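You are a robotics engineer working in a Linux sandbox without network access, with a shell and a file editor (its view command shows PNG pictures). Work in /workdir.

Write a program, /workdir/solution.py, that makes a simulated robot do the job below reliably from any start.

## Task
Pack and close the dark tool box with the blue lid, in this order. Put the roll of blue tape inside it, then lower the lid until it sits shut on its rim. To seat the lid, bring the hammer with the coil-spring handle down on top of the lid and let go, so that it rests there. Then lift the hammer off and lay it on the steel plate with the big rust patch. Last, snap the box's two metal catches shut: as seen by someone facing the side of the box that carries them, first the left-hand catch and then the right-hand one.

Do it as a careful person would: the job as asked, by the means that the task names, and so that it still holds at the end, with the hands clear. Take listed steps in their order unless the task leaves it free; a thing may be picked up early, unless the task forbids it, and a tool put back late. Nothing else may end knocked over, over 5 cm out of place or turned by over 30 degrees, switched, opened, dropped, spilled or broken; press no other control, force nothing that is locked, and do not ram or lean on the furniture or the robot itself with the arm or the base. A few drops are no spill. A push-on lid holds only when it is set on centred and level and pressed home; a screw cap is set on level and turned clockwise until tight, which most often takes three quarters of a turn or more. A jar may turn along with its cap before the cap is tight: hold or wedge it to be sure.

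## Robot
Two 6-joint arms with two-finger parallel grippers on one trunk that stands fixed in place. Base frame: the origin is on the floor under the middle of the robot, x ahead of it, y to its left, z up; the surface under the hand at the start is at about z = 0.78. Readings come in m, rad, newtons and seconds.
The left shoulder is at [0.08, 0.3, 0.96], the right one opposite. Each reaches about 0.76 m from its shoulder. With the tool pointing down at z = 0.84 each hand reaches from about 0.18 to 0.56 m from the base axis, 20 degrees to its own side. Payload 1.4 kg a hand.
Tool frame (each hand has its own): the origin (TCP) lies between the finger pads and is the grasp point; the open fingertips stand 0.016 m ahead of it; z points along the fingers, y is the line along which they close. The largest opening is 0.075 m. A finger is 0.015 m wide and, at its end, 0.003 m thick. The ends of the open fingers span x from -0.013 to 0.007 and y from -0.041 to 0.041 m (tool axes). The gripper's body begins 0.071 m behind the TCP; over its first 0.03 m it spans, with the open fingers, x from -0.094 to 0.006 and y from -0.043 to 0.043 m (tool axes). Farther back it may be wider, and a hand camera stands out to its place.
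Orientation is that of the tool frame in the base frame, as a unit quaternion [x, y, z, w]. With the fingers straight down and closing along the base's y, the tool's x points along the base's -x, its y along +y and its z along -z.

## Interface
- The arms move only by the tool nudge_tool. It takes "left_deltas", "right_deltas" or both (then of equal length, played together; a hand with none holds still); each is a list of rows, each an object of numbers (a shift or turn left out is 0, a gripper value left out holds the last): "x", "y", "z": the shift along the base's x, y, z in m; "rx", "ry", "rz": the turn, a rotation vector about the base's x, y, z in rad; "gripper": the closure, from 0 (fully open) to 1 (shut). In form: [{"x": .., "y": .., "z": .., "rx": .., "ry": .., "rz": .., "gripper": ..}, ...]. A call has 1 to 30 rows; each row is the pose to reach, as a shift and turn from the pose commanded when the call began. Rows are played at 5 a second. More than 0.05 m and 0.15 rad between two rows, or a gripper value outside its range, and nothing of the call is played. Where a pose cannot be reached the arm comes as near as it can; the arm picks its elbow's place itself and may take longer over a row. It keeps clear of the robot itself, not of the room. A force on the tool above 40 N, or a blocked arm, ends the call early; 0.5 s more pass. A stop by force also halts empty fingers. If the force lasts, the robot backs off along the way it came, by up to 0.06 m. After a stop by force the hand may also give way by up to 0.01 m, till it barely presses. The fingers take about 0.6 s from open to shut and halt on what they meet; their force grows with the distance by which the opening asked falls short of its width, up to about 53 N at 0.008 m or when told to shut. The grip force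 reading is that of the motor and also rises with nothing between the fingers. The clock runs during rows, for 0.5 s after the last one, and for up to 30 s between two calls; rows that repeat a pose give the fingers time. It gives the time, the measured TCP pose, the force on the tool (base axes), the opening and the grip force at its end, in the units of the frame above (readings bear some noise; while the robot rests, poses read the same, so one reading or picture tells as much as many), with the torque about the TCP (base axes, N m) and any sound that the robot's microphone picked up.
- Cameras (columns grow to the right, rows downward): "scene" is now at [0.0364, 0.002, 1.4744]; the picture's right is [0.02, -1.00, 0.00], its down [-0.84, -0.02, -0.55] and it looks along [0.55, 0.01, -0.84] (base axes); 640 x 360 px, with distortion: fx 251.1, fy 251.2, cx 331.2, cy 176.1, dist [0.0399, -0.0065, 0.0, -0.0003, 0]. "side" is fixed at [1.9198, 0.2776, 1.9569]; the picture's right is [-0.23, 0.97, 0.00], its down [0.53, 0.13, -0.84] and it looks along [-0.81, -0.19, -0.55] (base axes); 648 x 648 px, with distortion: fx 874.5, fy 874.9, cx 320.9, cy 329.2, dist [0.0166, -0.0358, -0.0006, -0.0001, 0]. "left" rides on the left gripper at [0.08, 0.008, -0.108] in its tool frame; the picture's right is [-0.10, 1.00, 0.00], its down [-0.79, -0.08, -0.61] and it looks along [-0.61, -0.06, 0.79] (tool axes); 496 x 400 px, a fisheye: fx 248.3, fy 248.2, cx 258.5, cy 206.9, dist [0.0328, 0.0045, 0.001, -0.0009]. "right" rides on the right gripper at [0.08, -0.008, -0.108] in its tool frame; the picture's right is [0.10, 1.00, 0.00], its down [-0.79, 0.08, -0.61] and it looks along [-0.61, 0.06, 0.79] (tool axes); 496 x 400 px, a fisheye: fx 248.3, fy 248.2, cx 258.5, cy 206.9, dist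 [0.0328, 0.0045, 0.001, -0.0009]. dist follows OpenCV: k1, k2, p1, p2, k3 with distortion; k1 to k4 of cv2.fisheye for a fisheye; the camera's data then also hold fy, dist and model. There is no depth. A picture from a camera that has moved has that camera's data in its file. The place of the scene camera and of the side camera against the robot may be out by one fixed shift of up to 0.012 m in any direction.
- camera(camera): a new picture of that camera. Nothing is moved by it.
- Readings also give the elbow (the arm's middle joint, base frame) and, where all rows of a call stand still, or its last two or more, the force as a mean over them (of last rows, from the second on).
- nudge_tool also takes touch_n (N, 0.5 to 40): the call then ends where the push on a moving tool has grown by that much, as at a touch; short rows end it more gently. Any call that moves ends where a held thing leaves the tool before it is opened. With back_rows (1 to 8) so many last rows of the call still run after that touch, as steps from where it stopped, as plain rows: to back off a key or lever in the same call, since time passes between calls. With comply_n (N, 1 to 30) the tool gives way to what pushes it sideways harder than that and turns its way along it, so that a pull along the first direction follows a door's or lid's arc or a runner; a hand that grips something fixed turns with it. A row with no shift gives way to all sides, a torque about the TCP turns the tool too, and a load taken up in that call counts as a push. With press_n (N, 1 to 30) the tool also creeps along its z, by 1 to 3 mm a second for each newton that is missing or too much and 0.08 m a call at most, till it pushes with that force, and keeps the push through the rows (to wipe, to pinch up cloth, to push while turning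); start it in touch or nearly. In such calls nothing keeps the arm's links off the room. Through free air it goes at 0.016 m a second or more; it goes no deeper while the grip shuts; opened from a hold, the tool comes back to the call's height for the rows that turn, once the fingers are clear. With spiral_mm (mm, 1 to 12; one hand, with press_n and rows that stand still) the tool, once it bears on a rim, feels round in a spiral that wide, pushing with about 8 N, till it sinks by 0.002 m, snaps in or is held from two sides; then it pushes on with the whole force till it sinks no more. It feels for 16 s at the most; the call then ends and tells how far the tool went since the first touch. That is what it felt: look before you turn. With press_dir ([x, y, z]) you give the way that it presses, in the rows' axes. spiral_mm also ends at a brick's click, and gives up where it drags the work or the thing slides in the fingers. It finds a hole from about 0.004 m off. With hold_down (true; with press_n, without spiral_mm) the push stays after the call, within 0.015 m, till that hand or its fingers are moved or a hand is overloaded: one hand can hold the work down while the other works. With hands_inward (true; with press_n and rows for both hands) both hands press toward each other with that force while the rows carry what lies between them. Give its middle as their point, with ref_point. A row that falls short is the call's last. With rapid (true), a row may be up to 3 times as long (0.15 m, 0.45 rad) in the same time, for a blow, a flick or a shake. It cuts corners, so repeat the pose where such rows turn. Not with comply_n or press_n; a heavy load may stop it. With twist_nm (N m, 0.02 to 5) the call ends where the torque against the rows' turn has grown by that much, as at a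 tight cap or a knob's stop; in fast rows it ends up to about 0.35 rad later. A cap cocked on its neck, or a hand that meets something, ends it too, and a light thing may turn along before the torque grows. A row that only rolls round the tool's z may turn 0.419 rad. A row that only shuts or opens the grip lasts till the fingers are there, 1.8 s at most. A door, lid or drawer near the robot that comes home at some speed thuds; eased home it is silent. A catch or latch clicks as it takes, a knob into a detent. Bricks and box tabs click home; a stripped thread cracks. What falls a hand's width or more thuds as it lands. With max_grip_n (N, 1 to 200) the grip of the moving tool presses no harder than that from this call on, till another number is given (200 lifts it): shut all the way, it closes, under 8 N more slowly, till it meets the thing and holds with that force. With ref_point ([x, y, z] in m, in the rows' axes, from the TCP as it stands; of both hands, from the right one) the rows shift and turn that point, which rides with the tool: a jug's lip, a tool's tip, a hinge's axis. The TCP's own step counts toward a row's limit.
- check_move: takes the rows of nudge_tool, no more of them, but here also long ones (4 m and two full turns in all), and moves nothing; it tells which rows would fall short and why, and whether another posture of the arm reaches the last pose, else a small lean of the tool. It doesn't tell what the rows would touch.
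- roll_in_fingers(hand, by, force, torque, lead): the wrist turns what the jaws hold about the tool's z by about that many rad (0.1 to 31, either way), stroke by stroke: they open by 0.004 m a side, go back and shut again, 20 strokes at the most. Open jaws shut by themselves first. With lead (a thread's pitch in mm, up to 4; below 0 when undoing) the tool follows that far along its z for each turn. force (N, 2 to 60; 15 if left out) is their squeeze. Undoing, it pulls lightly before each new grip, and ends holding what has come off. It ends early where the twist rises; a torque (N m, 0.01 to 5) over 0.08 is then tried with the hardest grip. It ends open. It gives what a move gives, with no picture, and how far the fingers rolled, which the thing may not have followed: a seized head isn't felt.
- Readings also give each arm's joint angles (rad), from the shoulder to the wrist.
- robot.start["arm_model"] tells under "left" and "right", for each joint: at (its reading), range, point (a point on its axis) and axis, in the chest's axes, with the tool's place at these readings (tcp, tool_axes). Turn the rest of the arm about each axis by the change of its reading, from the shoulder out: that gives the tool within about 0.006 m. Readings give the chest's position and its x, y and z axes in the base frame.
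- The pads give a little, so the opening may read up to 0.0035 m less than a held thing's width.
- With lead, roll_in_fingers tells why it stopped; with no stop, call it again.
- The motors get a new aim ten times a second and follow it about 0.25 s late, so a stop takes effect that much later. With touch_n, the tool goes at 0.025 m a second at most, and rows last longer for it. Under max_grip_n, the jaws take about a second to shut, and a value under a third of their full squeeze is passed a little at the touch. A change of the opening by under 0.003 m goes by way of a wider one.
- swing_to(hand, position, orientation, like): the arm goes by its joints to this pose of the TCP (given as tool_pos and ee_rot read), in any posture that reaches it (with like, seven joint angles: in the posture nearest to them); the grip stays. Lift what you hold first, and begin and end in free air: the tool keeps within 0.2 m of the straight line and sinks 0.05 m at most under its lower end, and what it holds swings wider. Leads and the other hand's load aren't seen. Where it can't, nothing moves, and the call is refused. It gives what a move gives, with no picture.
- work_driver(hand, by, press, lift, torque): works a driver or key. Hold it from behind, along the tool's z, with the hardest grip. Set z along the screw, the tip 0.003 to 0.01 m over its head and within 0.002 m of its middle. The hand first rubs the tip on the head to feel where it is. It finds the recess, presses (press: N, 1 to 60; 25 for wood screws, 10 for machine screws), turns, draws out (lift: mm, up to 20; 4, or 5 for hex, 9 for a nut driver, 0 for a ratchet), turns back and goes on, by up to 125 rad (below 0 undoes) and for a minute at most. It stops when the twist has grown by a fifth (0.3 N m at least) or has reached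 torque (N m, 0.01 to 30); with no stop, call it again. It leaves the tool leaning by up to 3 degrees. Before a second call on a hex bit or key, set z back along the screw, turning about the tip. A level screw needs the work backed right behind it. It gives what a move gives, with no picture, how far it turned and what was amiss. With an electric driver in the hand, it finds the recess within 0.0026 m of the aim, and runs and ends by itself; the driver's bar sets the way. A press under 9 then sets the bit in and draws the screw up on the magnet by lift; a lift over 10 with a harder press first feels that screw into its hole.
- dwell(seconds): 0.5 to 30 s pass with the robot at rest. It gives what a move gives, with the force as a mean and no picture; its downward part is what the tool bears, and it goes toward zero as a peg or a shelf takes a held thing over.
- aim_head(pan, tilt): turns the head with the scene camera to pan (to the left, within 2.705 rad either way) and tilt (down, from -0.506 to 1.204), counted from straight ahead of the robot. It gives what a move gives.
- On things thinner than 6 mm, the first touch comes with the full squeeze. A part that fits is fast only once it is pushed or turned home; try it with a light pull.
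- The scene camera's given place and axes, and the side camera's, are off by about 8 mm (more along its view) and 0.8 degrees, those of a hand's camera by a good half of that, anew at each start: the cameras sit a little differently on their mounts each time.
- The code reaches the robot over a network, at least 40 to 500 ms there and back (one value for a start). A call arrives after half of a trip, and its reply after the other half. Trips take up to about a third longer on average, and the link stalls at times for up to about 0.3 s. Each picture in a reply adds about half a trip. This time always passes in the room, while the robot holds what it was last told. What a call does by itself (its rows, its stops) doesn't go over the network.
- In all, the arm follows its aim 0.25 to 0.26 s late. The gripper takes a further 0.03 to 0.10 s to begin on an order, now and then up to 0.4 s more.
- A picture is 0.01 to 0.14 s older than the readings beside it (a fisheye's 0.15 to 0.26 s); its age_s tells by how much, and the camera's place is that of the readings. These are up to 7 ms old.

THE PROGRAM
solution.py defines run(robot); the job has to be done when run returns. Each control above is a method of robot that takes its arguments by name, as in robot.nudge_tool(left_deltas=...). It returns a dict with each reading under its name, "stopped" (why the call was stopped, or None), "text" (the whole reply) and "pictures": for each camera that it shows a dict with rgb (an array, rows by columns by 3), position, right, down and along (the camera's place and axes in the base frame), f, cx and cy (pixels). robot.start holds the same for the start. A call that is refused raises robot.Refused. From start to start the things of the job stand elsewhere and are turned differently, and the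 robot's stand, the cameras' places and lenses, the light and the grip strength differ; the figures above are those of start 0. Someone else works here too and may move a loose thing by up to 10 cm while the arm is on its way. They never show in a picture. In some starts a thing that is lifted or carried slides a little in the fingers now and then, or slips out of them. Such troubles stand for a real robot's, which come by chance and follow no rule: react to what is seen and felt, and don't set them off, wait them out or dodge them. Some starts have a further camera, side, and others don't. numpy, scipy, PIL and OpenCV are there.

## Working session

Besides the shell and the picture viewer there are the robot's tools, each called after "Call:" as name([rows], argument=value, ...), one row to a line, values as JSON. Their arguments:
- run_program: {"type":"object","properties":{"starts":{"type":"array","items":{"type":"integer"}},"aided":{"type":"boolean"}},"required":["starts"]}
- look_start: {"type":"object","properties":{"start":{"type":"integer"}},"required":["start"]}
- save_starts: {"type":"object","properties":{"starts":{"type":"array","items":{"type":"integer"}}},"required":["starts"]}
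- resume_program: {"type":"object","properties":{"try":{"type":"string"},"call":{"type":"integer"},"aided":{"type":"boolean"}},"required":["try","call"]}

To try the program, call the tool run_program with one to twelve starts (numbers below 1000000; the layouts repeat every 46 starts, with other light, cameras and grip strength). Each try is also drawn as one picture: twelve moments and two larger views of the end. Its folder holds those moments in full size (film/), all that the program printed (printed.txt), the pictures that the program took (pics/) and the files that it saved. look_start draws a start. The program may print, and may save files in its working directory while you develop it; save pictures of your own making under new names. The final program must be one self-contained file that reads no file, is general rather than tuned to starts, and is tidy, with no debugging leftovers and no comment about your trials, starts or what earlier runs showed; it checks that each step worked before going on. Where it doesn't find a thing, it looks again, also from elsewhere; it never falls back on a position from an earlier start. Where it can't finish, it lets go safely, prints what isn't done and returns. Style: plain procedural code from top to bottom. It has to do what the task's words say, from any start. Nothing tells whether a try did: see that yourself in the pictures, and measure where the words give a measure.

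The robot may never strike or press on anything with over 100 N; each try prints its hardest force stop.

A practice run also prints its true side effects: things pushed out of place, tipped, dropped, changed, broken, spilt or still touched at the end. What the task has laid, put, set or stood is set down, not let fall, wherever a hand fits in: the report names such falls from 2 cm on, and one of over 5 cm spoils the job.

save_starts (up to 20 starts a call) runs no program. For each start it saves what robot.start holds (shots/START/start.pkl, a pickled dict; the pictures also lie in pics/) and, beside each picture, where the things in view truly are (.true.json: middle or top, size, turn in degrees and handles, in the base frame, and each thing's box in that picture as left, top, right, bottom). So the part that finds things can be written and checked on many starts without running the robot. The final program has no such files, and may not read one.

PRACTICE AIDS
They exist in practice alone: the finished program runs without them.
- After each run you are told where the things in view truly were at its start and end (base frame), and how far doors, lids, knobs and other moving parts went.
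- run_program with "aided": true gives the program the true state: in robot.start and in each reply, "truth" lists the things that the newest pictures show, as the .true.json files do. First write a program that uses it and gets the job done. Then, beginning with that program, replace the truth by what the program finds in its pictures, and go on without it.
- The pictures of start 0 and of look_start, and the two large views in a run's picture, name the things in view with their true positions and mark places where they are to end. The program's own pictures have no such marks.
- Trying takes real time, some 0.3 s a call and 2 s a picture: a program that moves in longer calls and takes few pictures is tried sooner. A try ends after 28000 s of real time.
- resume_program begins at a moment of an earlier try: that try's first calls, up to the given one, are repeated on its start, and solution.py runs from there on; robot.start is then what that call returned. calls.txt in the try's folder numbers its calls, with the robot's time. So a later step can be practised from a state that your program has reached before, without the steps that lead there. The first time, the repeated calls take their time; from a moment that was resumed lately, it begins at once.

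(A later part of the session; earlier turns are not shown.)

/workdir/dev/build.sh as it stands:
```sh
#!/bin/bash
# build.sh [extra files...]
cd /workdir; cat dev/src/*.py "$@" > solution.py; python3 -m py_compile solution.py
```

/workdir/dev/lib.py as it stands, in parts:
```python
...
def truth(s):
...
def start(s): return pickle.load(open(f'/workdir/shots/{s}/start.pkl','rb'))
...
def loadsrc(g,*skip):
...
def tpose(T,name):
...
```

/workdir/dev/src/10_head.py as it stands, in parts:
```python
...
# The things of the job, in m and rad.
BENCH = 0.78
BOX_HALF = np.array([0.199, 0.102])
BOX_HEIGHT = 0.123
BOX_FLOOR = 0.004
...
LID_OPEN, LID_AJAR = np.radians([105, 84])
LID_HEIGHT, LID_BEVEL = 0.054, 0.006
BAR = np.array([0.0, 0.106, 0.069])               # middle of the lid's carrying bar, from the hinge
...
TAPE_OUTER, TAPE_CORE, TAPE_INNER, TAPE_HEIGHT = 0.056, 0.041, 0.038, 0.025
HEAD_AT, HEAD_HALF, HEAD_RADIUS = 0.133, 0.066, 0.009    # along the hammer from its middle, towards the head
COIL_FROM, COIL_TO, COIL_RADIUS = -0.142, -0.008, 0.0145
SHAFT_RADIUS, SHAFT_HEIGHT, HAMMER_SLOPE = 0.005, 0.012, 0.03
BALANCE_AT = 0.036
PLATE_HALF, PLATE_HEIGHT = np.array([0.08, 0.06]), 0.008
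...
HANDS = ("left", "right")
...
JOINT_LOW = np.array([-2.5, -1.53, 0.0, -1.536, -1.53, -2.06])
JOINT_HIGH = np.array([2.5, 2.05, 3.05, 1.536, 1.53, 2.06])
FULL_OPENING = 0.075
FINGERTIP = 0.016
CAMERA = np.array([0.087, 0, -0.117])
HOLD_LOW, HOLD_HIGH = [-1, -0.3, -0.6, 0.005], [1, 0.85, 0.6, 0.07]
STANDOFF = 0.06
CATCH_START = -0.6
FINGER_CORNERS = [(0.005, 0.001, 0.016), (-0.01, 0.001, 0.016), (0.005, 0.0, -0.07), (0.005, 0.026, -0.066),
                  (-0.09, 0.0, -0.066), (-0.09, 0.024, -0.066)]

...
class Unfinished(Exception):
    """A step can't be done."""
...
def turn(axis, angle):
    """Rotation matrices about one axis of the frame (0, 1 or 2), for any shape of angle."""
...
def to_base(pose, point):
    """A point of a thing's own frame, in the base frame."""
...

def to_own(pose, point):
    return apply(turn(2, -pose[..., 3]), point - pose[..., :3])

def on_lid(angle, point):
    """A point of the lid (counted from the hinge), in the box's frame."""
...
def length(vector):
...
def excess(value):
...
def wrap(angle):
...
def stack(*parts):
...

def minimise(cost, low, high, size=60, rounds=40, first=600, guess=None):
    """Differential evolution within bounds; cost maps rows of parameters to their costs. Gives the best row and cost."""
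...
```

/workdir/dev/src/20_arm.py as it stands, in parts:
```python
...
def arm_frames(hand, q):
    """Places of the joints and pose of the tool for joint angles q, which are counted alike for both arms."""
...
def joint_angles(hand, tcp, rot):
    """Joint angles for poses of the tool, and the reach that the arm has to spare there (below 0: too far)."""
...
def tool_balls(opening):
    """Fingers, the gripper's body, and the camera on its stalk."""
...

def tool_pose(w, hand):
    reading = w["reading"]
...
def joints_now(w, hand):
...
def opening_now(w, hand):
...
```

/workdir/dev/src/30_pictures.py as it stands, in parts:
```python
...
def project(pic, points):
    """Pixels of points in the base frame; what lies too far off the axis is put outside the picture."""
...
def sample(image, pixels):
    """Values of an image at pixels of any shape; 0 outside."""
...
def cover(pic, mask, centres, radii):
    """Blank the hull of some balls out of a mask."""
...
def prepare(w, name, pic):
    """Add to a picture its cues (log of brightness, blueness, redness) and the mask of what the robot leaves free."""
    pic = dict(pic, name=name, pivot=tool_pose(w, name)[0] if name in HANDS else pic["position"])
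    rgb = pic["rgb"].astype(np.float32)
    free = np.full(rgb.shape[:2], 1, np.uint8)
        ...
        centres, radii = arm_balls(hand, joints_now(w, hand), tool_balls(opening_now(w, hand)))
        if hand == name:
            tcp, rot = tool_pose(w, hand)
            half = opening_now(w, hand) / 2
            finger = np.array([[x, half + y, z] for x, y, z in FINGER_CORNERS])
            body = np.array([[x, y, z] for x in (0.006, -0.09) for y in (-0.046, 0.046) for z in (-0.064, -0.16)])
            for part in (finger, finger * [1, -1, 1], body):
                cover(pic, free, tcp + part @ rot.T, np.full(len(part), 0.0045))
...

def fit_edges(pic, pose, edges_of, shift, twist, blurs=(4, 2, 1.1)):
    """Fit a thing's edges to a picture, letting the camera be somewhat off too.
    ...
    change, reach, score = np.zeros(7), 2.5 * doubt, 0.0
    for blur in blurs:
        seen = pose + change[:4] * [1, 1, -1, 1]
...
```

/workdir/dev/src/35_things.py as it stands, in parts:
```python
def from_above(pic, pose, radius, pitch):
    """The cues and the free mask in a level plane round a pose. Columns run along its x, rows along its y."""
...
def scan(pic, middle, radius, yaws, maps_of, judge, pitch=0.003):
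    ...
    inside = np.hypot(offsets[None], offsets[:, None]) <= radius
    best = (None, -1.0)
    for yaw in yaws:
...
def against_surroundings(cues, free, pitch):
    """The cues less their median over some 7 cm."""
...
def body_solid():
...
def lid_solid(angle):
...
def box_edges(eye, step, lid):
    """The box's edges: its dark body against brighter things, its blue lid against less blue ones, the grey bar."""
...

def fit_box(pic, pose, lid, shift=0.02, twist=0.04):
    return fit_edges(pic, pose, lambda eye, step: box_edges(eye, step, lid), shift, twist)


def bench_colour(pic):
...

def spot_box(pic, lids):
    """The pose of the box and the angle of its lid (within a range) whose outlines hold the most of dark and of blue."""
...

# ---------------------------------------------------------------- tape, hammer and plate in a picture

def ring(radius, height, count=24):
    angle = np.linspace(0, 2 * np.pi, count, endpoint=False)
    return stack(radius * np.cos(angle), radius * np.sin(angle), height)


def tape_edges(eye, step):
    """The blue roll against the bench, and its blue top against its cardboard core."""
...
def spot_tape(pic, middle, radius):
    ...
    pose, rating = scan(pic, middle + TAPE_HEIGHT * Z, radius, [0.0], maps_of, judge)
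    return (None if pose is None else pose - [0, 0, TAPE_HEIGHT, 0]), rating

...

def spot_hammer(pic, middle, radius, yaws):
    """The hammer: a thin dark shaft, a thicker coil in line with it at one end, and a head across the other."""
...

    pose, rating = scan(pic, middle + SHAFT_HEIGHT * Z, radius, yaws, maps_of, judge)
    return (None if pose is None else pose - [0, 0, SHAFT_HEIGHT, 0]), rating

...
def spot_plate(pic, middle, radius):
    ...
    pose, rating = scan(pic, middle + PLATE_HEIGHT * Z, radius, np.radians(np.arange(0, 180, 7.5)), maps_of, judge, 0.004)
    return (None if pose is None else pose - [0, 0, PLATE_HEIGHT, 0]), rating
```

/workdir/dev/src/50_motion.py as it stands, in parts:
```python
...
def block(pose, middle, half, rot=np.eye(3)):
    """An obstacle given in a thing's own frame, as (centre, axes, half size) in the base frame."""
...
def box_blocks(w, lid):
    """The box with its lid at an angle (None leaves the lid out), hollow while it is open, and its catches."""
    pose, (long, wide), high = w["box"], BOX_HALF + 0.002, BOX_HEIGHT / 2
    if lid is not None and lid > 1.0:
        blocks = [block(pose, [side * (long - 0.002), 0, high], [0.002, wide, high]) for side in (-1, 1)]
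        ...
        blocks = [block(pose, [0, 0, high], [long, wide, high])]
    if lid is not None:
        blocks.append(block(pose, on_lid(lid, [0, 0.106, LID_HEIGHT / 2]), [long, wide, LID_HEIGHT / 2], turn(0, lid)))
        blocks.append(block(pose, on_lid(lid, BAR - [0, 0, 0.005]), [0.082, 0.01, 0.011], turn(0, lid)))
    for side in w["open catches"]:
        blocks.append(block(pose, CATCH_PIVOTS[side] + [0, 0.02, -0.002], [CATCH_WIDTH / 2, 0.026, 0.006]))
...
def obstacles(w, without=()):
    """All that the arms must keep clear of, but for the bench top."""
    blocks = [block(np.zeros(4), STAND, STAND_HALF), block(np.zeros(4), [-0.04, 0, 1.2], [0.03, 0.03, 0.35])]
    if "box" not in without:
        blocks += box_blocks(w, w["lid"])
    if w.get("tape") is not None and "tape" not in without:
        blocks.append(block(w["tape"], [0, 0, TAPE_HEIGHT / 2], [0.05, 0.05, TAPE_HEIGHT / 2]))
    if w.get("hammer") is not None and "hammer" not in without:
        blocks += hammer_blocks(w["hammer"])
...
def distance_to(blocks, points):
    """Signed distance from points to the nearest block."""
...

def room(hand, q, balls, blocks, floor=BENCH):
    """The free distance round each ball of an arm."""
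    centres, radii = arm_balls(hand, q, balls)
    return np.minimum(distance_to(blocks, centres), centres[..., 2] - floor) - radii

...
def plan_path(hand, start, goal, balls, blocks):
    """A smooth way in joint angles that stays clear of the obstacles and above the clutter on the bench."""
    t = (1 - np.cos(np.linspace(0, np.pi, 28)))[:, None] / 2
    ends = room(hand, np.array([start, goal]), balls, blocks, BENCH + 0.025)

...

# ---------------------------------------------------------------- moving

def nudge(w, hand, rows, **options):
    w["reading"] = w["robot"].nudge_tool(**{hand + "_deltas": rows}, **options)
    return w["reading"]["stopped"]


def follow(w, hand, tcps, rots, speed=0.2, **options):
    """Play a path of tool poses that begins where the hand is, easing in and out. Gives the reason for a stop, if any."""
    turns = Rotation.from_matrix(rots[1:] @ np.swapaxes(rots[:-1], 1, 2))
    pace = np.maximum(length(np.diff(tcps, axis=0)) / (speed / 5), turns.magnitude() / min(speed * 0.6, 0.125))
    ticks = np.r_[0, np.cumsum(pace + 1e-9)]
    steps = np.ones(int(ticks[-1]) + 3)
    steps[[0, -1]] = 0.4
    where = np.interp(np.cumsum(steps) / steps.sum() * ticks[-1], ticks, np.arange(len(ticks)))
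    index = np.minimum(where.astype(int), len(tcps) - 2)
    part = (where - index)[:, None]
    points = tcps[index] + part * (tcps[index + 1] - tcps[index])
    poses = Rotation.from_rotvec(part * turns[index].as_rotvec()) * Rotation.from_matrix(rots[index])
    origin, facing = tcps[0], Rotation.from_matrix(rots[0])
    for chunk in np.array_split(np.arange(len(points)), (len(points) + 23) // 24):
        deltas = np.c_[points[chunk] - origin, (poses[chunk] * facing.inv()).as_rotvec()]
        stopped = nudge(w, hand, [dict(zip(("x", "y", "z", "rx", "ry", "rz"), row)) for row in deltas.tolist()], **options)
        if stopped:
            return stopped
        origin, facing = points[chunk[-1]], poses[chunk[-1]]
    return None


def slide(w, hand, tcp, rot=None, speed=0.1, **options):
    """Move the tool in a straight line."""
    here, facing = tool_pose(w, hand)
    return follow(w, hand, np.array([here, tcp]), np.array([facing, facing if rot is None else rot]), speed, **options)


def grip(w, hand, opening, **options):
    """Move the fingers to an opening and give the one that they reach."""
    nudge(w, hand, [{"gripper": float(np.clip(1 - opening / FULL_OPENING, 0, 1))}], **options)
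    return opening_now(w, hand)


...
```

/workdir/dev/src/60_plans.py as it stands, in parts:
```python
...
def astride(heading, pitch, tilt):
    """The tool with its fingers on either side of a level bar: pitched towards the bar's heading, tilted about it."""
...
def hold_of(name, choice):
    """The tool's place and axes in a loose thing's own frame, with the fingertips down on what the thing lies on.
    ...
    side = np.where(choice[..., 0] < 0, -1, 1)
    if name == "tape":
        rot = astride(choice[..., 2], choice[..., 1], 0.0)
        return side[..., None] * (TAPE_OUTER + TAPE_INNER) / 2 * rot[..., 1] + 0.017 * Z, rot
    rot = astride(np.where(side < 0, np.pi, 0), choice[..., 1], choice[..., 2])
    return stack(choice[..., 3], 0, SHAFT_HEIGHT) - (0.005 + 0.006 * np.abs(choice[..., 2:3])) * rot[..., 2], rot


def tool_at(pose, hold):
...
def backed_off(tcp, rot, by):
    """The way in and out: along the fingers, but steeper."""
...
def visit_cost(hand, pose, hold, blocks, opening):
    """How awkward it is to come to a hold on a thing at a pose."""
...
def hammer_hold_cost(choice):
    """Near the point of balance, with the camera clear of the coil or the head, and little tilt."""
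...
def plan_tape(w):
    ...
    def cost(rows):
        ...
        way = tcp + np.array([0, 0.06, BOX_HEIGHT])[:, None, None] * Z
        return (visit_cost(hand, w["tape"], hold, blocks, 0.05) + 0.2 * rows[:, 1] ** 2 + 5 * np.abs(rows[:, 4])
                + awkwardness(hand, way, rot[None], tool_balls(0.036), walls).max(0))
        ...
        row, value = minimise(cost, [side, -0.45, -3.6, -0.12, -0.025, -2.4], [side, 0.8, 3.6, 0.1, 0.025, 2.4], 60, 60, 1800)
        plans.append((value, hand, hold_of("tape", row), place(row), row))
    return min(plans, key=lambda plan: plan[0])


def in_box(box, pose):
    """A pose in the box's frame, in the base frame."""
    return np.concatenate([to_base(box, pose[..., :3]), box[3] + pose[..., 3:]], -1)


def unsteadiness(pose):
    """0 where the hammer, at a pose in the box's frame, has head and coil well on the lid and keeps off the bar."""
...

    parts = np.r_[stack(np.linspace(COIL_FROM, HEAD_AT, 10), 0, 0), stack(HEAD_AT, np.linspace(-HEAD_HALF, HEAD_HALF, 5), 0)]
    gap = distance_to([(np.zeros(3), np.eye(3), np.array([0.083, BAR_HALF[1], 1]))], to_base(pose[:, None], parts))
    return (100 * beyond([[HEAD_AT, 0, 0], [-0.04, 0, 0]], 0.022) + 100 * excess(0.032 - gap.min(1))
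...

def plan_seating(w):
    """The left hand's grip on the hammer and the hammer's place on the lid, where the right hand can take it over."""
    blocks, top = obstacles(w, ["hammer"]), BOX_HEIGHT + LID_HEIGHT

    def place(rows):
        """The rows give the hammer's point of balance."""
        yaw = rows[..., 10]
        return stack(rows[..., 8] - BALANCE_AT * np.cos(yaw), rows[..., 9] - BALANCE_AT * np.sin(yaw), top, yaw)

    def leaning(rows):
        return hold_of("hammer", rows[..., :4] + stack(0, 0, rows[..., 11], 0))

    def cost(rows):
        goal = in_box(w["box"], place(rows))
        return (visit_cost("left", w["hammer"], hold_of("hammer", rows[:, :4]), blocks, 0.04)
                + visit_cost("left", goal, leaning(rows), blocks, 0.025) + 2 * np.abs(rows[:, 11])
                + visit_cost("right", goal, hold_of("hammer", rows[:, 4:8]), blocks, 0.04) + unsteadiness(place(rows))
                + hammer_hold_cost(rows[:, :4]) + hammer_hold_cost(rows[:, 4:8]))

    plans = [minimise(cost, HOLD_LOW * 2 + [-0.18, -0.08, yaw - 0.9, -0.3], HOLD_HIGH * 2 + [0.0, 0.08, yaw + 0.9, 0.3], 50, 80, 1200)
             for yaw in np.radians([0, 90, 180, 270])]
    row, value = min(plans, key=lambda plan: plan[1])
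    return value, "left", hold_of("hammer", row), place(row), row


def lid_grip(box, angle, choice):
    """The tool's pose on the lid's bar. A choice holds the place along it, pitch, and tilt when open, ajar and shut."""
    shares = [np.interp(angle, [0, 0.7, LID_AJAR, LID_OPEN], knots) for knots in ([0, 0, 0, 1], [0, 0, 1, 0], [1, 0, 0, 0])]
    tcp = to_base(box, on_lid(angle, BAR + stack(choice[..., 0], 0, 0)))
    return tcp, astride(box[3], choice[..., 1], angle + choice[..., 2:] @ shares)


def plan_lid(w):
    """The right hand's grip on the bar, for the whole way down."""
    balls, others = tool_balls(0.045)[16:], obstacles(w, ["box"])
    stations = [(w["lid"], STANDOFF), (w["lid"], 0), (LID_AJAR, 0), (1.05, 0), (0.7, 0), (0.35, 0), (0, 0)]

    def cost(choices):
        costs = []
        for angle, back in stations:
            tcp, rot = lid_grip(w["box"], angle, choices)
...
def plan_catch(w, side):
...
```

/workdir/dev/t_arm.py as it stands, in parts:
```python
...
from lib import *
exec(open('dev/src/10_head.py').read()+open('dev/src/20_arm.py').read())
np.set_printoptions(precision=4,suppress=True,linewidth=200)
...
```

```bash
cd /workdir && python3 - <<'E'
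import re
def sub(path,a,b,n=1):
    s=open(path).read();assert s.count(a)>=1,(path,a);open(path,'w').write(s.replace(a,b) if n==0 else s.replace(a,b,n))
H='dev/src/10_head.py';A='dev/src/20_arm.py';P='dev/src/30_pictures.py';T='dev/src/35_things.py';M='dev/src/50_motion.py';L='dev/src/60_plans.py'
sub(H,'''def to_own(pose, point):''','''def within(pose, place):
    """A pose given in a thing's own frame, in the base frame."""
    return np.concatenate([to_base(pose, place[..., :3]), pose[3] + place[..., 3:]], -1)


def to_own(pose, point):''')
sub(H,'STANDOFF = 0.06\n','STANDOFF = 0.06\nOPENING = {"tape": 0.05, "hammer": 0.04}          # of the fingers on their way to a thing\nTHICKNESS = {"tape": 0.018, "hammer": 0.009}      # as the fingers read it\n')
sub(A,'''def tool_pose(w, hand):''','''def load_balls(w, hand):
    """What a hand holds, as groups of balls in its tool's frame."""
    if w["held"] is None or w["held"][0] != hand:
        return []
    _, name, (point, rot) = w["held"]
    if name == "tape":
        groups = [ring(0.045, TAPE_HEIGHT / 2, 10)]
    else:
        groups = [stack(np.linspace(COIL_FROM + 0.01, HEAD_AT, 10), 0, SHAFT_HEIGHT),
                  stack(HEAD_AT, np.linspace(0.01 - HEAD_HALF, HEAD_HALF - 0.01, 5), HEAD_RADIUS)]
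    return [np.c_[(own - point) @ rot, np.full(len(own), 0.02)] for own in groups]


def tool_pose(w, hand):''')
# ring moves to geometry
ring='''def ring(radius, height, count=24):
    angle = np.linspace(0, 2 * np.pi, count, endpoint=False)
    return stack(radius * np.cos(angle), radius * np.sin(angle), height)


'''
sub(T,ring,'');sub(H,'def minimise(',ring+'def minimise(')
sub(P,'''        if hand == name:
            tcp, rot = tool_pose(w, hand)
            half''','''        tcp, rot = tool_pose(w, hand)
        for balls in load_balls(w, hand):
            cover(pic, free, tcp + balls[:, :3] @ rot.T, balls[:, 3])
        if hand == name:
            half''')
sub(P,'''    pic = dict(pic, name=name, pivot=tool_pose(w, name)[0] if name in HANDS else pic["position"])
''','''    pic = dict(pic, name=name, position=pic["position"] + (name == "scene") * w["drift"])
    pic["pivot"] = tool_pose(w, name)[0] if name in HANDS else pic["position"]
''')
sub(P,'def fit_edges(pic, pose, edges_of, shift, twist, blurs=(4, 2, 1.1)):','def fit_edges(pic, pose, edges_of, shift, twist):')
sub(P,'for blur in blurs:','for blur in (7, 3.5, 1.4) if pic["name"] in HANDS else (4, 2, 1.1):')
s=open(T).read()
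a=s.index('def spot_box');b=s.index('# ---------------------------------------------------------------- tape, hammer')
s=s[:a]+'''def spot_box(pic, lid):
    """The pose of the box, with its lid at an angle, whose outlines hold the most of dark and of blue."""
    small = cv2.resize(np.dstack([pic["cues"] - bench_colour(pic), pic["free"]]), None, None, 0.25, 0.25, cv2.INTER_AREA)
    bright, blue, _, free = small.transpose(2, 0, 1)
    like_lid = np.tanh((blue - 0.17) / 0.07) * free
    like_body = np.minimum(np.tanh((-bright - 0.5) / 0.15), np.tanh((0.2 - np.abs(blue - 0.06)) / 0.07)) * free
    worth = np.stack([0 * free, 0.6 * like_body, like_lid]).reshape(3, -1)
    cells, solids = np.arange(free.size), (body_solid()[12:], lid_solid(lid))

    def cost(rows):
        poses, costs = stack(rows[:, 0], rows[:, 1], BENCH, rows[:, 2])[:, None], []
        for shapes in zip(*((project(pic, to_base(poses, solid)) * 4 - 6).astype(np.int32) for solid in solids)):
            labels = np.zeros(free.shape, np.uint8)
            for label, shape in enumerate(shapes, 1):
                cv2.fillConvexPoly(labels, cv2.convexHull(shape), label, shift=4)
            costs.append(-worth[labels.ravel(), cells].sum())
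        return np.array(costs)

    x, y, yaw = minimise(cost, [0.3, -0.5, -0.7], [0.85, 0.3, 0.7], 40, 30)[0]
    return np.array([x, y, BENCH, yaw])


def without_box(w, pic):
    """The picture with the box blanked out."""
    free = pic["free"].copy()
    for solid in (body_solid(), lid_solid(w["lid"])):
        cover(pic, free, to_base(w["box"], solid), np.full(len(solid), 0.004))
    return dict(pic, free=free)


'''+s[b:]
s=s.replace('''def fit_box(pic, pose, lid, shift=0.02, twist=0.04):
    return fit_edges(pic, pose, lambda eye, step: box_edges(eye, step, lid), shift, twist)
''','''def fit_box(pic, pose, lid):
    return fit_edges(pic, pose, lambda eye, step: box_edges(eye, step, lid), 0.018, 0.04)
''')
s=s.replace('def spot_hammer(pic, middle, radius, yaws):','def spot_hammer(pic, middle, radius):').replace('radius, yaws, maps_of, judge)\n    return (None if pose is None else pose - [0, 0, SHAFT','radius, np.radians(np.arange(0, 360, 4)), maps_of, judge)\n    return (None if pose is None else pose - [0, 0, SHAFT')
s=s.replace('(None if pose is None else pose - [0, 0, TAPE_HEIGHT, 0])','pose - [0, 0, TAPE_HEIGHT, 0]').replace('(None if pose is None else pose - [0, 0, SHAFT_HEIGHT, 0])','pose - [0, 0, SHAFT_HEIGHT, 0]').replace('(None if pose is None else pose - [0, 0, PLATE_HEIGHT, 0])','pose - [0, 0, PLATE_HEIGHT, 0]')
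s+='''

def clutter_near(pic, pose):
    """A function that tells, for points near a pose, how much the bench there looks like some thing (from 0 to 1)."""
    pitch, radius = 0.003, 0.3
    cues, free, _ = from_above(pic, pose + [0, 0, 0.012, 0], radius, pitch)
    odd = np.clip(np.abs(against_surroundings(cues, free, pitch)[..., 0]) / 0.3 - 1, 0, 1) * (free > 0.9)
    odd = cv2.dilate(cv2.GaussianBlur(odd.astype(np.float32), (0, 0), 3), np.ones((11, 11)))

    def clutter(points):
        own = to_own(pose, points)[..., :2]
        return sample(odd, (own + radius) / pitch) * np.any(np.abs(own) > PLATE_HALF + 0.04, -1)

    return clutter
'''
open(T,'w').write(s)
sub(P,'best = (None, -1.0)','best = (np.r_[middle, 0], -1.0)')

s=open(M).read()
a=s.index('# ---------------------------------------------------------------- moving')
s=s[:a]+'''# ---------------------------------------------------------------- moving

def nudge(w, hand, rows, **options):
    w["reading"] = w["robot"].nudge_tool(**{hand + "_deltas": rows}, **options)
    w["heard"] += w["reading"].get("heard") or ""
    if w["reading"]["stopped"]:
        raise Unfinished("the %s hand was stopped: %s" % (hand, w["reading"]["stopped"]))


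def follow(w, hand, tcps, rots, speed):
    """Play a path of tool poses that begins where the hand is, easing in and out."""
    turns = Rotation.from_matrix(rots[1:] @ np.swapaxes(rots[:-1], 1, 2))
    pace = np.maximum(length(np.diff(tcps, axis=0)) / (speed / 5), turns.magnitude() / min(speed * 0.6 + 0.02, 0.125))
    ticks = np.r_[0, np.cumsum(pace + 1e-9)]
    steps = np.ones(int(ticks[-1]) + 3)
    steps[[0, -1]] = 0.4
    where = np.interp(np.cumsum(steps) / steps.sum() * ticks[-1], ticks, np.arange(len(ticks)))
    index = np.minimum(where.astype(int), len(tcps) - 2)
    part = (where - index)[:, None]
    points = tcps[index] + part * (tcps[index + 1] - tcps[index])
    poses = Rotation.from_rotvec(part * turns[index].as_rotvec()) * Rotation.from_matrix(rots[index])
    origin, facing = tcps[0], Rotation.from_matrix(rots[0])
    for chunk in np.array_split(np.arange(len(points)), (len(points) + 29) // 30):
        deltas = np.c_[points[chunk] - origin, (poses[chunk] * facing.inv()).as_rotvec()]
        nudge(w, hand, [dict(zip(("x", "y", "z", "rx", "ry", "rz"), row)) for row in deltas.tolist()])
        origin, facing = points[chunk[-1]], poses[chunk[-1]]


def slide(w, hand, tcp, rot, speed=0.1, tolerance=1.0):
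    """Move the tool in a straight line. Its soft joints fall short, so it is sent on till it is within a tolerance."""
    for _ in range(3):
        here, facing = tool_pose(w, hand)
        follow(w, hand, np.array([here, tcp]), np.array([facing, rot]), speed)
        if length(tool_pose(w, hand)[0] - tcp) < tolerance:
            break


def press(w, hand, force, seconds):
    """Creep down until the tool bears on something with a force."""
    nudge(w, hand, [{}] * round(5 * seconds), press_n=force, press_dir=[0, 0, -1])


def grip(w, hand, opening, force=200):
    """Move the fingers to an opening and give the one that they reach."""
    nudge(w, hand, [{"gripper": float(np.clip(1 - opening / FULL_OPENING, 0, 1))}], max_grip_n=force)
    return opening_now(w, hand)


def travel(w, hand, goal):
    """Take an arm, and what it holds, to joint angles by a clear way."""
    balls = np.vstack([tool_balls(opening_now(w, hand)), *load_balls(w, hand)])
    goal = np.clip(goal, JOINT_LOW + 0.02, JOINT_HIGH - 0.02)
    blocks = obstacles(w, [w["held"][1]] if w["held"] else [])
    f = arm_frames(hand, plan_path(hand, joints_now(w, hand), goal, balls, blocks))
    follow(w, hand, f["tcp"], f["rot"], 0.22)


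def parked(w, hand):
    return np.abs(joints_now(w, hand) - PARKED[hand]).max() < 0.25


def park(w, *hands):
    """Draw arms back to their own sides, high above the bench and out of the head camera's way."""
    for hand in hands:
        if not parked(w, hand):
            travel(w, hand, PARKED[hand])


def go(w, hand, tcp, rot):
    """Take one hand to a pose, with the other out of its way."""
    park(w, *(other for other in HANDS if other != hand))
    travel(w, hand, joint_angles(hand, tcp, rot)[0])
'''
s=s.replace('''    if "box" not in without:
        blocks += box_blocks(w, w["lid"])
    if w.get("tape") is not None and "tape" not in without:''','''    if w["box"] is None:
        blocks.append(block(np.zeros(4), [0.7, 0, BENCH], [0.4, 0.4, 0.33]))
    elif "box" not in without:
        blocks += box_blocks(w, w["lid"])
    if w["tape"] is not None and "tape" not in without:''').replace('w.get("hammer")','w["hammer"]').replace('BENCH + 0.025','CLUTTER_TOP')
s=s.replace('''    """The box with its lid at an angle (None leaves the lid out), hollow while it is open, and its catches."""''','''    """The box with its lid at an angle, hollow while it is open, and its catches."""''').replace('if lid is not None and lid > 1.0:','if lid > 1.0:').replace('''    if lid is not None:
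        blocks.append(block(pose, on_lid(lid, [0, 0.106, LID_HEIGHT / 2]), [long, wide, LID_HEIGHT / 2], turn(0, lid)))
        blocks.append(block(pose, on_lid(lid, BAR - [0, 0, 0.005]), [0.082, 0.01, 0.011], turn(0, lid)))
''','''    blocks.append(block(pose, on_lid(lid, [0, 0.106, LID_HEIGHT / 2]), [long, wide, LID_HEIGHT / 2], turn(0, lid)))
    blocks.append(block(pose, on_lid(lid, BAR - [0, 0, 0.005]), [0.082, 0.01, 0.011], turn(0, lid)))
''').replace('def room(hand, q, balls, blocks, floor=BENCH):','def room(hand, q, balls, blocks):').replace('centres[..., 2] - floor','centres[..., 2] - CLUTTER_TOP').replace(', CLUTTER_TOP)',')')
open(M,'w').write(s)
sub(H,'BENCH = 0.78\n','BENCH = 0.78\nCLUTTER_TOP = BENCH + 0.05\n')
sub(H,'FULL_OPENING = 0.075\n','PARKED = {"left": np.array([0.95, -0.25, 1.9, 1.05, 0, 0]), "right": np.array([-0.95, -0.25, 1.9, 1.05, 0, 0])}\nFULL_OPENING = 0.075\n')

s=open(L).read()
s=s.replace('''def in_box(box, pose):
    """A pose in the box's frame, in the base frame."""
    return np.concatenate([to_base(box, pose[..., :3]), box[3] + pose[..., 3:]], -1)


''','').replace('in_box(','within(')
s=s.replace('''        plans.append((value, hand, hold_of("tape", row), place(row), row))
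    return min(plans, key=lambda plan: plan[0])
''','''        plans.append((value, hand, hold_of("tape", row), place(row), hold_of("tape", row)))
    return min(plans, key=lambda plan: plan[0])
''').replace('visit_cost(hand, w["tape"], hold, blocks, 0.05)','visit_cost(hand, w["tape"], hold, blocks, OPENING["tape"])')
a=s.index('def plan_seating');b=s.index('def lid_grip')
s=s[:a]+'''def plan_seating(w):
    """The nearer hand's grip on the hammer, and the hammer's place on the lid, where the right hand can take it over."""
    hand, blocks = "left" if to_own(w["box"], w["hammer"][:3])[1] > -BOX_HALF[1] else "right", obstacles(w, ["hammer"])

    def place(rows):
        return balanced_on(rows[..., 8], rows[..., 9], BOX_HEIGHT + LID_HEIGHT, rows[..., 10])

    def leaning(rows):
        return hold_of("hammer", rows[..., :4] + stack(0, 0, rows[..., 11], 0))

    def cost(rows):
        goal = within(w["box"], place(rows))
        return (visit_cost(hand, w["hammer"], hold_of("hammer", rows[:, :4]), blocks, OPENING["hammer"])
                + visit_cost(hand, goal, leaning(rows), blocks, 0.025) + 2 * np.abs(rows[:, 11])
                + visit_cost("right", goal, hold_of("hammer", rows[:, 4:8]), blocks, OPENING["hammer"])
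                + hammer_hold_cost(rows[:, :4]) + hammer_hold_cost(rows[:, 4:8]) + unsteadiness(place(rows)))

    plans = [minimise(cost, HOLD_LOW * 2 + [-0.18, -0.08, yaw - 0.9, -0.25], HOLD_HIGH * 2 + [0.0, 0.08, yaw + 0.9, 0.25], 50, 80, 1200)
             for yaw in np.radians([0, 90, 180, 270])]
    row, value = min(plans, key=lambda plan: plan[1])
    return value, hand, hold_of("hammer", row), place(row), leaning(row)


def plan_laying(w, clutter):
    """The right hand's grip on the hammer, and how it lays the hammer on the plate, clear of the things around."""
    blocks = obstacles(w, ["hammer"])

    def place(rows):
        return balanced_on(0, 0, PLATE_HEIGHT, rows[..., 4])

    def leaning(rows):
        return hold_of("hammer", rows[..., :4] + stack(0, 0, rows[..., 5], 0))

    def cost(rows):
        goal = within(w["plate"], place(rows))
        parts = to_base(goal[:, None], hammer_line())
        return (visit_cost("right", w["hammer"], hold_of("hammer", rows[:, :4]), blocks, OPENING["hammer"])
                + visit_cost("right", goal, leaning(rows), blocks, 0.025) + 2 * np.abs(rows[:, 5])
                + hammer_hold_cost(rows[:, :4]) + 0.4 * np.sin(rows[:, 4]) ** 4
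                + 50 * excess(0.045 - distance_to(blocks, parts).min(1)) + 1.5 * clutter(parts).max(1))

    plans = [minimise(cost, HOLD_LOW + [yaw - 0.9, -0.25], HOLD_HIGH + [yaw + 0.9, 0.25], 40, 50, 900)
             for yaw in np.radians([0, 90, 180, 270])]
    row, value = min(plans, key=lambda plan: plan[1])
    return value, "right", hold_of("hammer", row), place(row), leaning(row)


'''+s[b:]
s=s.replace('''def unsteadiness(pose):''','''def balanced_on(x, y, z, yaw):
    """The hammer's pose with its point of balance over a point."""
    return stack(x - BALANCE_AT * np.cos(yaw), y - BALANCE_AT * np.sin(yaw), z, yaw)


def unsteadiness(pose):''').replace('''    parts = np.r_[stack(np.linspace(COIL_FROM, HEAD_AT, 10), 0, 0), stack(HEAD_AT, np.linspace(-HEAD_HALF, HEAD_HALF, 5), 0)]
''','').replace('to_base(pose[:, None], parts))','to_base(pose[:, None], hammer_line()))')
open(L,'w').write(s)
sub(A,'''    if name == "tape":
        groups = [ring(0.045, TAPE_HEIGHT / 2, 10)]
    else:
        groups = [stack(np.linspace(COIL_FROM + 0.01, HEAD_AT, 10), 0, SHAFT_HEIGHT),
                  stack(HEAD_AT, np.linspace(0.01 - HEAD_HALF, HEAD_HALF - 0.01, 5), HEAD_RADIUS)]
''','''    groups = [ring(0.045, TAPE_HEIGHT / 2, 10)] if name == "tape" else np.split(hammer_line(), [10])
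''')
sub(A,'def load_balls(','''def hammer_line():
    """Ten points along the hammer's handle and five along its head."""
    return np.r_[stack(np.linspace(COIL_FROM, HEAD_AT, 10), 0, SHAFT_HEIGHT),
                 stack(HEAD_AT, np.linspace(-HEAD_HALF, HEAD_HALF, 5), HEAD_RADIUS)]


def load_balls(''')
E
cat > dev/src/70_finding.py <<'E'


# ---------------------------------------------------------------- finding things

def views(w):
    """Pictures of the bench for as long as more are wanted: from the head, turned several ways, then from the hands."""
    pan, tilt = w["robot"].start["head pan, tilt"]
    for aside in (0.0, 0.45, -0.45):
        if abs(w["reading"]["head pan, tilt"][0] - pan - aside) > 0.1:
            w["reading"] = w["robot"].aim_head(pan=pan + aside, tilt=tilt)
        yield look(w, "scene")
    for hand, side in zip(HANDS, (1, -1)):
        for x, y in ((0.36, 0.2), (0.36, 0.45), (0.5, 0.3)):
            go(w, hand, np.array([x, side * y, BENCH + 0.36]), astride(0.0, 0.75, 0.0) @ turn(2, 0.0))
            yield look(w, hand)


def find_box(w):
    """Find the box and the angle of its lid."""
    for pic in views(w):
        fits = []
        for lid in sorted((0.0, 1.2, 1.4, 1.6, LID_OPEN), key=lambda angle: abs(angle - w["lid"])):
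            if not fits or fits[0][1] < 0.8:
                fits.append((*fit_box(pic, spot_box(pic, lid), lid)[:2], lid))
        pose, score, lid = max(fits, key=lambda fit: fit[1])
        if score > 0.6:
            w["box"], w["lid"] = np.r_[pose[:2], BENCH, pose[3]], lid
            return
    raise Unfinished("the tool box can't be found")


def find(w, name):
    """Find a loose thing, on the bench or in or on the box. Gives the picture that shows it."""
    spot = {"tape": spot_tape, "hammer": spot_hammer, "plate": spot_plate}[name]
    for pic in views(w):
        spots = [spot(without_box(w, pic), np.array([0.52, 0, BENCH]), 0.7)]
        if name != "plate":
            level = BOX_FLOOR if w["lid"] > 0 else BOX_HEIGHT + LID_HEIGHT
            spots.append(spot(pic, w["box"][:3] + level * Z, 0.2))
        pose, rating = max(spots, key=lambda found: found[1])
        if rating > 0.7:
            w[name] = pose
            return pic
    raise Unfinished("the %s can't be found" % name)


def sight(w, hand, name):
    """Look at a thing with a hand's camera, and give the pose that this hand must aim for."""
    pic, believed = look(w, hand), w[name]
    if name == "box":
        pose, score, _ = fit_box(pic, believed, w["lid"])
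    else:
        edges_of = {"tape": tape_edges, "hammer": hammer_edges, "plate": plate_edges}[name]
        if np.any(np.abs(to_own(w["box"], believed[:3])[:2]) > BOX_HALF):
            pic = without_box(w, pic)
        pose, score, _ = fit_edges(pic, believed, edges_of, 0.015, 1e-4 if name == "tape" else 0.06)
    if score < 0.35:
        raise Unfinished("the %s isn't where it was" % name)
    w[name] = np.r_[pose[:2], believed[2], pose[3]]
    return pose


def get_bearings(w):
    """Find the box, clear the arms away, and learn from a closer look how far the head's camera is off."""
    find_box(w)
    park(w, *HANDS)
    find_box(w)
    from_head = w["box"]
    go(w, "left", to_base(from_head, np.array([-0.2, 0.13, 0.2])), astride(from_head[3] - 0.4, 0.5, 0.0))
    sight(w, "left", "box")
    w["drift"] = w["drift"] + (w["box"] - from_head)[:3]
    park(w, "left")
E
cat > dev/src/80_steps.py <<'E'


# ---------------------------------------------------------------- taking and putting

def check_held(w):
    hand, name, _ = w["held"]
    if not 0.5 < opening_now(w, hand) / THICKNESS[name] < 1.8:
        raise Unfinished("the %s isn't well between the fingers" % name)


def headroom(w, pose):
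    """How far a thing at a pose is lifted before it is carried: out of the box, or else clear of its surroundings."""
    inside = pose[2] < BENCH + BOX_HEIGHT and np.all(np.abs(to_own(w["box"], pose[:3])[:2]) < BOX_HALF)
    return BOX_HEIGHT + 0.035 if inside else 0.09


def take(w, hand, name, hold):
    """Come down on a loose thing, looking on the way, grip it with the fingertips on its support, and lift it."""
    grip(w, hand, OPENING[name])
    believed, high = w[name], headroom(w, w[name])
    tcp, rot = tool_at(believed, hold)
    go(w, hand, tcp + high * Z, rot)
    for above in (0.045, 0.022):
        tcp, rot = tool_at(sight(w, hand, name), hold)
        if length(w[name][:3] - believed[:3]) > 0.03:
            raise Unfinished("the %s has moved" % name)
        slide(w, hand, tcp + above * Z, rot, tolerance=0.003 if above < 0.03 else 1.0)
    press(w, hand, 3, 2.4)
    if tool_pose(w, hand)[0][2] > tcp[2] + 0.016:
        raise Unfinished("the fingers didn't get down beside the %s" % name)
    grip(w, hand, THICKNESS[name] + 0.012)
    press(w, hand, 3, 0.8)
    grip(w, hand, 0.0)
    w["held"] = (hand, name, hold)
    check_held(w)
    slide(w, hand, tcp + high * Z, rot, tolerance=0.015)
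    check_held(w)


def set_down(w, pose, hold):
    """Lower what is held from above a pose until it bears there, let go, and rise again."""
    hand, name, _ = w["held"]
    tcp, rot = tool_at(pose, hold)
    slide(w, hand, tcp + 0.025 * Z, rot, tolerance=0.008)
    check_held(w)
    press(w, hand, 7, 3.0)
    if tool_pose(w, hand)[0][2] > tcp[2] + 0.025:
        raise Unfinished("the %s didn't get down" % name)
    grip(w, hand, THICKNESS[name] + 0.018)
    w["held"], w[name] = None, pose
    slide(w, hand, tcp + headroom(w, pose) * Z, rot, tolerance=0.015)


def move(w, name, support, plan):
    """Take a loose thing to its place in or on the box or the plate. Gives the place where it is then seen to lie."""
    _, hand, hold, place, final_hold = plan
    take(w, hand, name, hold)
    goal = within(w[support], place)
    tcp, rot = tool_at(goal, final_hold)
    go(w, hand, tcp + headroom(w, goal) * Z, rot)
    check_held(w)
    seen = within(sight(w, hand, support), place)
    if length(seen[:2] - goal[:2]) > 0.035:
        raise Unfinished("the %s has moved" % support)
    set_down(w, seen, final_hold)
    pose = sight(w, hand, name)
    park(w, hand)
    return np.r_[to_own(w[support], pose[:3]), pose[3] - w[support][3]]


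def recover(w):
    """After a mishap: set back what is still held, let go, and draw the arms away."""
    if w["held"] is not None and opening_now(w, w["held"][0]) < 0.003:
        w["held"] = None
    if w["held"] is not None:
        hand, name, hold = w["held"]
        tcp, rot = tool_at(w[name], hold)
        if length(tool_pose(w, hand)[0] - tcp) > 0.03:
            go(w, hand, tcp + headroom(w, w[name]) * Z, rot)
        set_down(w, w[name], hold)
    for hand in HANDS:
        if not parked(w, hand):
            tcp, rot = tool_pose(w, hand)
            grip(w, hand, max(opening_now(w, hand), 0.04))
            slide(w, hand, backed_off(tcp, rot, 0.05), rot)
            park(w, hand)


# ---------------------------------------------------------------- the job

def pack_tape(w):
    find_box(w)
    find(w, "tape")
    place = move(w, "tape", "box", plan_tape(w))
    if np.any(np.abs(place[:2]) > BOX_HALF - TAPE_OUTER + 0.01):
        raise Unfinished("the tape isn't in the box")


def swing_lid(w, box, choice, start, end, speed):
    tcps, rots = zip(*(lid_grip(box, angle, choice) for angle in np.linspace(start, end, 16)))
    follow(w, "right", np.array(tcps), np.array(rots), speed)


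def shut_lid(w):
    """Ease the lid over its dead point with the fingers astride its bar, then grip the bar and lower it to the rim."""
    find_box(w)
    if w["lid"] == 0:
        return
    choice = plan_lid(w)[0]
    grip(w, "right", 0.055)
    tcp, rot = lid_grip(w["box"], w["lid"], choice)
    go(w, "right", tcp - STANDOFF * rot[:, 2], rot)
    box = sight(w, "right", "box")
    tcp, rot = lid_grip(box, w["lid"], choice)
    slide(w, "right", tcp - 0.03 * rot[:, 2], rot)
    slide(w, "right", tcp, rot, 0.05)
    ajar = min(LID_AJAR, w["lid"] - 0.05)
    swing_lid(w, box, choice, w["lid"], ajar, 0.04)
    w["lid"] = ajar
    if not 0.015 < grip(w, "right", 0.0, 25) < 0.03:
        raise Unfinished("the lid's bar isn't between the fingers")
    swing_lid(w, box, choice, ajar, 0.3, 0.06)
    swing_lid(w, box, choice, 0.3, -0.03, 0.025)
    press(w, "right", 5, 1.2)
    grip(w, "right", 0.045)
    w["lid"] = 0.0
    tcp, rot = lid_grip(box, 0.0, choice)
    slide(w, "right", backed_off(tcp, rot, 0.08), rot, tolerance=0.02)
    park(w, "right")
    find_box(w)
    if w["lid"] > 0:
        raise Unfinished("the lid isn't shut")


def seat_lid(w):
    find_box(w)
    find(w, "hammer")
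    place = move(w, "hammer", "box", plan_seating(w))
    if np.any(np.abs(to_base(place, BALANCE_AT * X)[:2]) > BOX_HALF):
        raise Unfinished("the hammer doesn't rest on the lid")


def lay_hammer(w):
    find_box(w)
    find(w, "hammer")
    pic = without_box(w, find(w, "plate"))
    plan = plan_laying(w, clutter_near(pic, w["plate"]))
    place = move(w, "hammer", "plate", plan)
    if np.any(np.abs(to_base(place, BALANCE_AT * X)[:2]) > PLATE_HALF / 2):
        raise Unfinished("the hammer doesn't lie well on the plate")


def snap_catch(w, side):
    """Put a fingertip under a catch and follow it up and in until it clicks."""
    choice = plan_catch(w, side)[0]
    grip(w, "left", 2 * abs(choice[0]), 20)
    tcp, rot = catch_push(w["box"], side, CATCH_START, choice)
    go(w, "left", tcp - STANDOFF * rot[:, 2], rot)
    box = sight(w, "left", "box")
    tcp, rot = catch_push(box, side, CATCH_START, choice)
    slide(w, "left", tcp - 0.025 * rot[:, 2], rot)
    w["heard"] = ""
    for raised in (CATCH_START, 0.1, 0.6, 1.0, 1.35, 1.65, 1.9):
        tcp, rot = catch_push(box, side, raised, choice)
        slide(w, "left", tcp, rot, 0.05)
        if "click" in w["heard"] or length(tool_pose(w, "left")[0] - tcp) > 0.025:
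            break
    slide(w, "left", tcp - 0.05 * rot[:, 2] + 0.025 * turn(2, box[3])[:, 1], rot, tolerance=0.015)
    look(w, "left")
    if "click" not in w["heard"]:
        raise Unfinished("the %s catch hasn't taken" % side)
    w["open catches"].remove(side)


def run(robot):
    w = {"robot": robot, "reading": robot.start, "heard": "", "drift": np.zeros(3), "held": None,
         "box": None, "lid": LID_OPEN, "open catches": ["left", "right"], "tape": None, "hammer": None, "plate": None}
    steps = [("find the tool box", get_bearings), ("put the tape in the box", pack_tape), ("shut the lid", shut_lid),
             ("rest the hammer on the lid", seat_lid), ("lay the hammer on the plate", lay_hammer),
             ("snap the left catch", lambda w: snap_catch(w, "left")), ("snap the right catch", lambda w: snap_catch(w, "right")),
             ("draw the hands clear", lambda w: park(w, *HANDS))]
    for index, (aim, step) in enumerate(steps):
        for _ in range(3):
            try:
                step(w)
                print("Done:", aim)
                break
            except (Unfinished, robot.Refused) as trouble:
                print("Trouble, trying to %s: %s" % (aim, trouble))
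                recover(w)
        else:
            print("Not done:", "; ".join(aim for aim, _ in steps[index:]))
            return
E
cat > dev/devwrap.py <<'E'


# ---------------------------------------------------------------- DEV
import pickle as _pk, time as _tm, traceback as _tb, copy as _cp
_CHEAT=False
class _Rec:
    def __init__(s,robot): s.r=robot;s.start=robot.start;s.Refused=robot.Refused;s.log=[];s.notes=[];s.T={};s.add('start',{},robot.start);s.t=0
    def add(s,n,k,r):
        for t in r.get('truth',[]): s.T[t['name']]=t
        r=dict(r);s.t=r.get('time',getattr(s,'t',0))
        if r.get('pictures'):
            r['pictures']={c:dict(p,rgb=None,png=cv2.imencode('.png',p['rgb'])[1]) for c,p in r['pictures'].items()}
        r.pop('arm_model',None)
        s.log.append((n,k,r))
    def __getattr__(s,n):
        def f(**k):
            r=getattr(s.r,n)(**k);s.add(n,k,r)
            extra={x:r[x] for x in r if x not in s.start and x not in ('taken','truth') and 'joints allow' not in x and 'mean force' not in x}
            if r.get('stopped') or extra: print('   #%d'%(len(s.log)-1),n,r.get('stopped'),extra)
            return r
        return f
    def save(s): _pk.dump(s.log,open('log.pkl','wb'));_pk.dump(s.notes,open('notes.pkl','wb'))
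_NAMES={'tape':'masking tape','hammer':'chipping hammer','plate':'rusty base plate','box':'tool box'}
def _true(w,name):
    T=w['robot'].T;t=T.get(_NAMES[name])
    if t is None: return None
    if name=='box': return np.array([*t['centre'][:2],BENCH,wrap(np.radians(t['yaw']+180))])
    return np.array([*t['centre'][:2],BENCH+(BOX_HEIGHT+LID_HEIGHT if t['centre'][2]>0.94 else 0),0 if name=='tape' else np.radians(t['yaw'])])
def _err(w,name,pose):
    t=_true(w,name)
    if t is None or pose is None: return None
    e=pose-t;per=np.pi if name=='plate' else 2*np.pi;e[3]=0 if name=='tape' else (e[3]+per/2)%per-per/2
    return np.round(e*[1000,1000,1000,57.3]).astype(int)
def _at(w): return '#%d t%.0f'%(len(w['robot'].log)-1,w['robot'].t)
_scores=[]
def _spy(name):
    f=globals()[name]
    def g(*a,**k):
        r=f(*a,**k);_scores.append(round(float(r[1]),2));return r
    globals()[name]=g
for _n in ('fit_edges','spot_tape','spot_hammer','spot_plate'): _spy(_n)
def _state(w): return _cp.deepcopy({k:v for k,v in w.items() if k not in('robot','reading')})
_look=look
def look(w,name):
    p=_look(w,name);w['robot'].notes.append((len(w['robot'].log)-1,_doing[0],_state(w)));return p
_doing=['']
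def _seeing(fn,name_of):
    f=globals()[fn]
    def g(w,*a):
        name=name_of(a);_scores.clear();bad=None;r=None;_doing[0]=(fn,name,*a[:1])
        try: r=f(w,*a)
        except Unfinished as e: bad=e
        pose=r if fn=='sight' else w[name];e=None if bad else _err(w,name,pose);_doing[0]=''
        print('  ',_at(w),fn,*a,_scores,'FAILED' if bad else ('err %s'%e if e is not None else 'at %s'%pose),'lid %.2f'%w['lid'] if name=='box' else '')
        if _CHEAT and (bad or (e is not None and np.abs(e[:2]).max()>(20 if fn=='sight' else 45))) and _true(w,name) is not None:
            print('     (truth used)');w[name]=_true(w,name);return w[name] if fn=='sight' else look(w,'scene')
        if bad: raise bad
        return r
    globals()[fn]=g
_seeing('sight',lambda a:a[1]);_seeing('find',lambda a:a[0]);_seeing('find_box',lambda a:'box')
def _plan(fn):
    f=globals()[fn]
    def g(w,*a):
        t=_tm.process_time();r=f(w,*a)
        print('  ',fn,'%.0fs'%(_tm.process_time()-t),*(['%.2f'%r[0],r[1],'hold',r[2][0],r[2][1][:,2],'place',r[3]] if len(r)>2 else ['%.2f'%r[1],r[0]]));return r
    globals()[fn]=g
for _n in ('plan_tape','plan_seating','plan_laying','plan_lid','plan_catch'): _plan(_n)
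_press=press
def press(w,hand,force,seconds):
    a=tool_pose(w,hand)[0];_press(w,hand,force,seconds);b=tool_pose(w,hand)[0]
    print('  ',_at(w),'press',force,'moved',np.round((b-a)*1000),'z %.4f'%b[2],'F',w['reading'][hand+'_contact_force'])
_grip=grip
def grip(w,hand,opening,*a):
    r=_grip(w,hand,opening,*a)
    if opening==0: print('  ',_at(w),'shut',hand,r)
    return r
_run=run
def run(robot):
    np.set_printoptions(precision=3,suppress=True,linewidth=160)
    rec=_Rec(robot)
    try: _run(rec)
    except Exception: print(_tb.format_exc())
    finally: rec.save()
E
echo "_CHEAT=True" > dev/cheat.py
python3 - <<'E'
import sys;sys.path.insert(0,'/workdir/dev')
from lib import *
print([k for k in start(0)])
import pickle
log=pickle.load(open('/workdir/runs/009_start20/log.pkl','rb'))
print([k for k in log[1][2]])
E
cat > dev/t_p.py <<'E'
import sys,time; sys.path.insert(0,'/workdir/dev')
from lib import *
loadsrc(globals())
np.set_printoptions(precision=2,suppress=True,linewidth=200)
def world(s):
    T=truth(s);return {'box':tpose(T,'tool box'),'lid':LID_OPEN,'open catches':['left','right'],'tape':tpose(T,'masking tape'),'hammer':tpose(T,'chipping hammer'),'plate':tpose(T,'rusty base plate'),'held':None,'drift':np.zeros(3)},T
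if __name__=='__main__':
  for s in eval(sys.argv[1]):
    w,T=world(s);t=time.time();w['lid']=0;w['tape']=None;b=plan_seating(w);t1=time.time()
    w['hammer']=within(w['box'],b[3]);c=plan_laying(w,lambda p:0*p[...,0])
    print(s,'| seat %.2f'%b[0],b[2][0],b[2][1][:,2],b[3],'| lay %.2f'%c[0],c[2][0],c[2][1][:,2],'yaw own %.0f base %.0f'%(np.degrees(wrap(c[3][3])),np.degrees(wrap(c[3][3]+w['plate'][3]))),'%.0f %.0f'%(t1-t,time.time()-t1),flush=True)
E
dev/build.sh dev/devwrap.py dev/cheat.py; export OMP_NUM_THREADS=1; (python3 dev/t_p.py "range(0,46,2)" > /tmp/a.txt &  python3 dev/t_p.py "range(1,46,2)" > /tmp/b.txt; wait); sort -n /tmp/a.txt /tmp/b.txt
```

```text
['stopped', 'text', 'time', 'left_tool_pos', 'left_ee_rot', 'left_contact_force', 'left_wrist_torque', 'left_width', 'left_finger_force', 'left_joint angles', 'left_elbow', 'right_tool_pos', 'right_ee_rot', 'right_contact_force', 'right_wrist_torque', 'right_width', 'right_finger_force', 'right_joint angles', 'right_elbow', 'chest position', 'chest axes', 'head pan, tilt', 'pictures', 'arm_model']
['stopped', 'text', 'time', 'left_tool_pos', 'left_ee_rot', 'left_contact_force', 'left_wrist_torque', 'left_width', 'left_finger_force', 'left_joint angles', 'left_elbow', 'right_tool_pos', 'right_ee_rot', 'right_contact_force', 'right_wrist_torque', 'right_width', 'right_finger_force', 'right_joint angles', 'right_elbow', "left joints allow a turn about the tool's z of", 'chest position', 'chest axes', 'head pan, tilt', 'truth', 'pictures']Traceback (most recent call last):
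  File "<stdin>", line 103, in <module>
  File "<stdin>", line 3, in sub
AssertionError: ('dev/src/30_pictures.py', 'best = (None, -1.0)')
Traceback (most recent call last):
  File "/workdir/dev/t_p.py", line 10, in <module>
    w['hammer']=within(w['box'],b[3]);c=plan_laying(w,lambda p:0*p[...,0])
                                        ^^^^^^^^^^^
NameError: name 'plan_laying' is not defined. Did you mean: 'plan_seating'?
Traceback (most recent call last):
  File "/workdir/dev/t_p.py", line 10, in <module>
    w['hammer']=within(w['box'],b[3]);c=plan_laying(w,lambda p:0*p[...,0])
                                        ^^^^^^^^^^^
NameError: name 'plan_laying' is not defined. Did you mean: 'plan_seating'?
```

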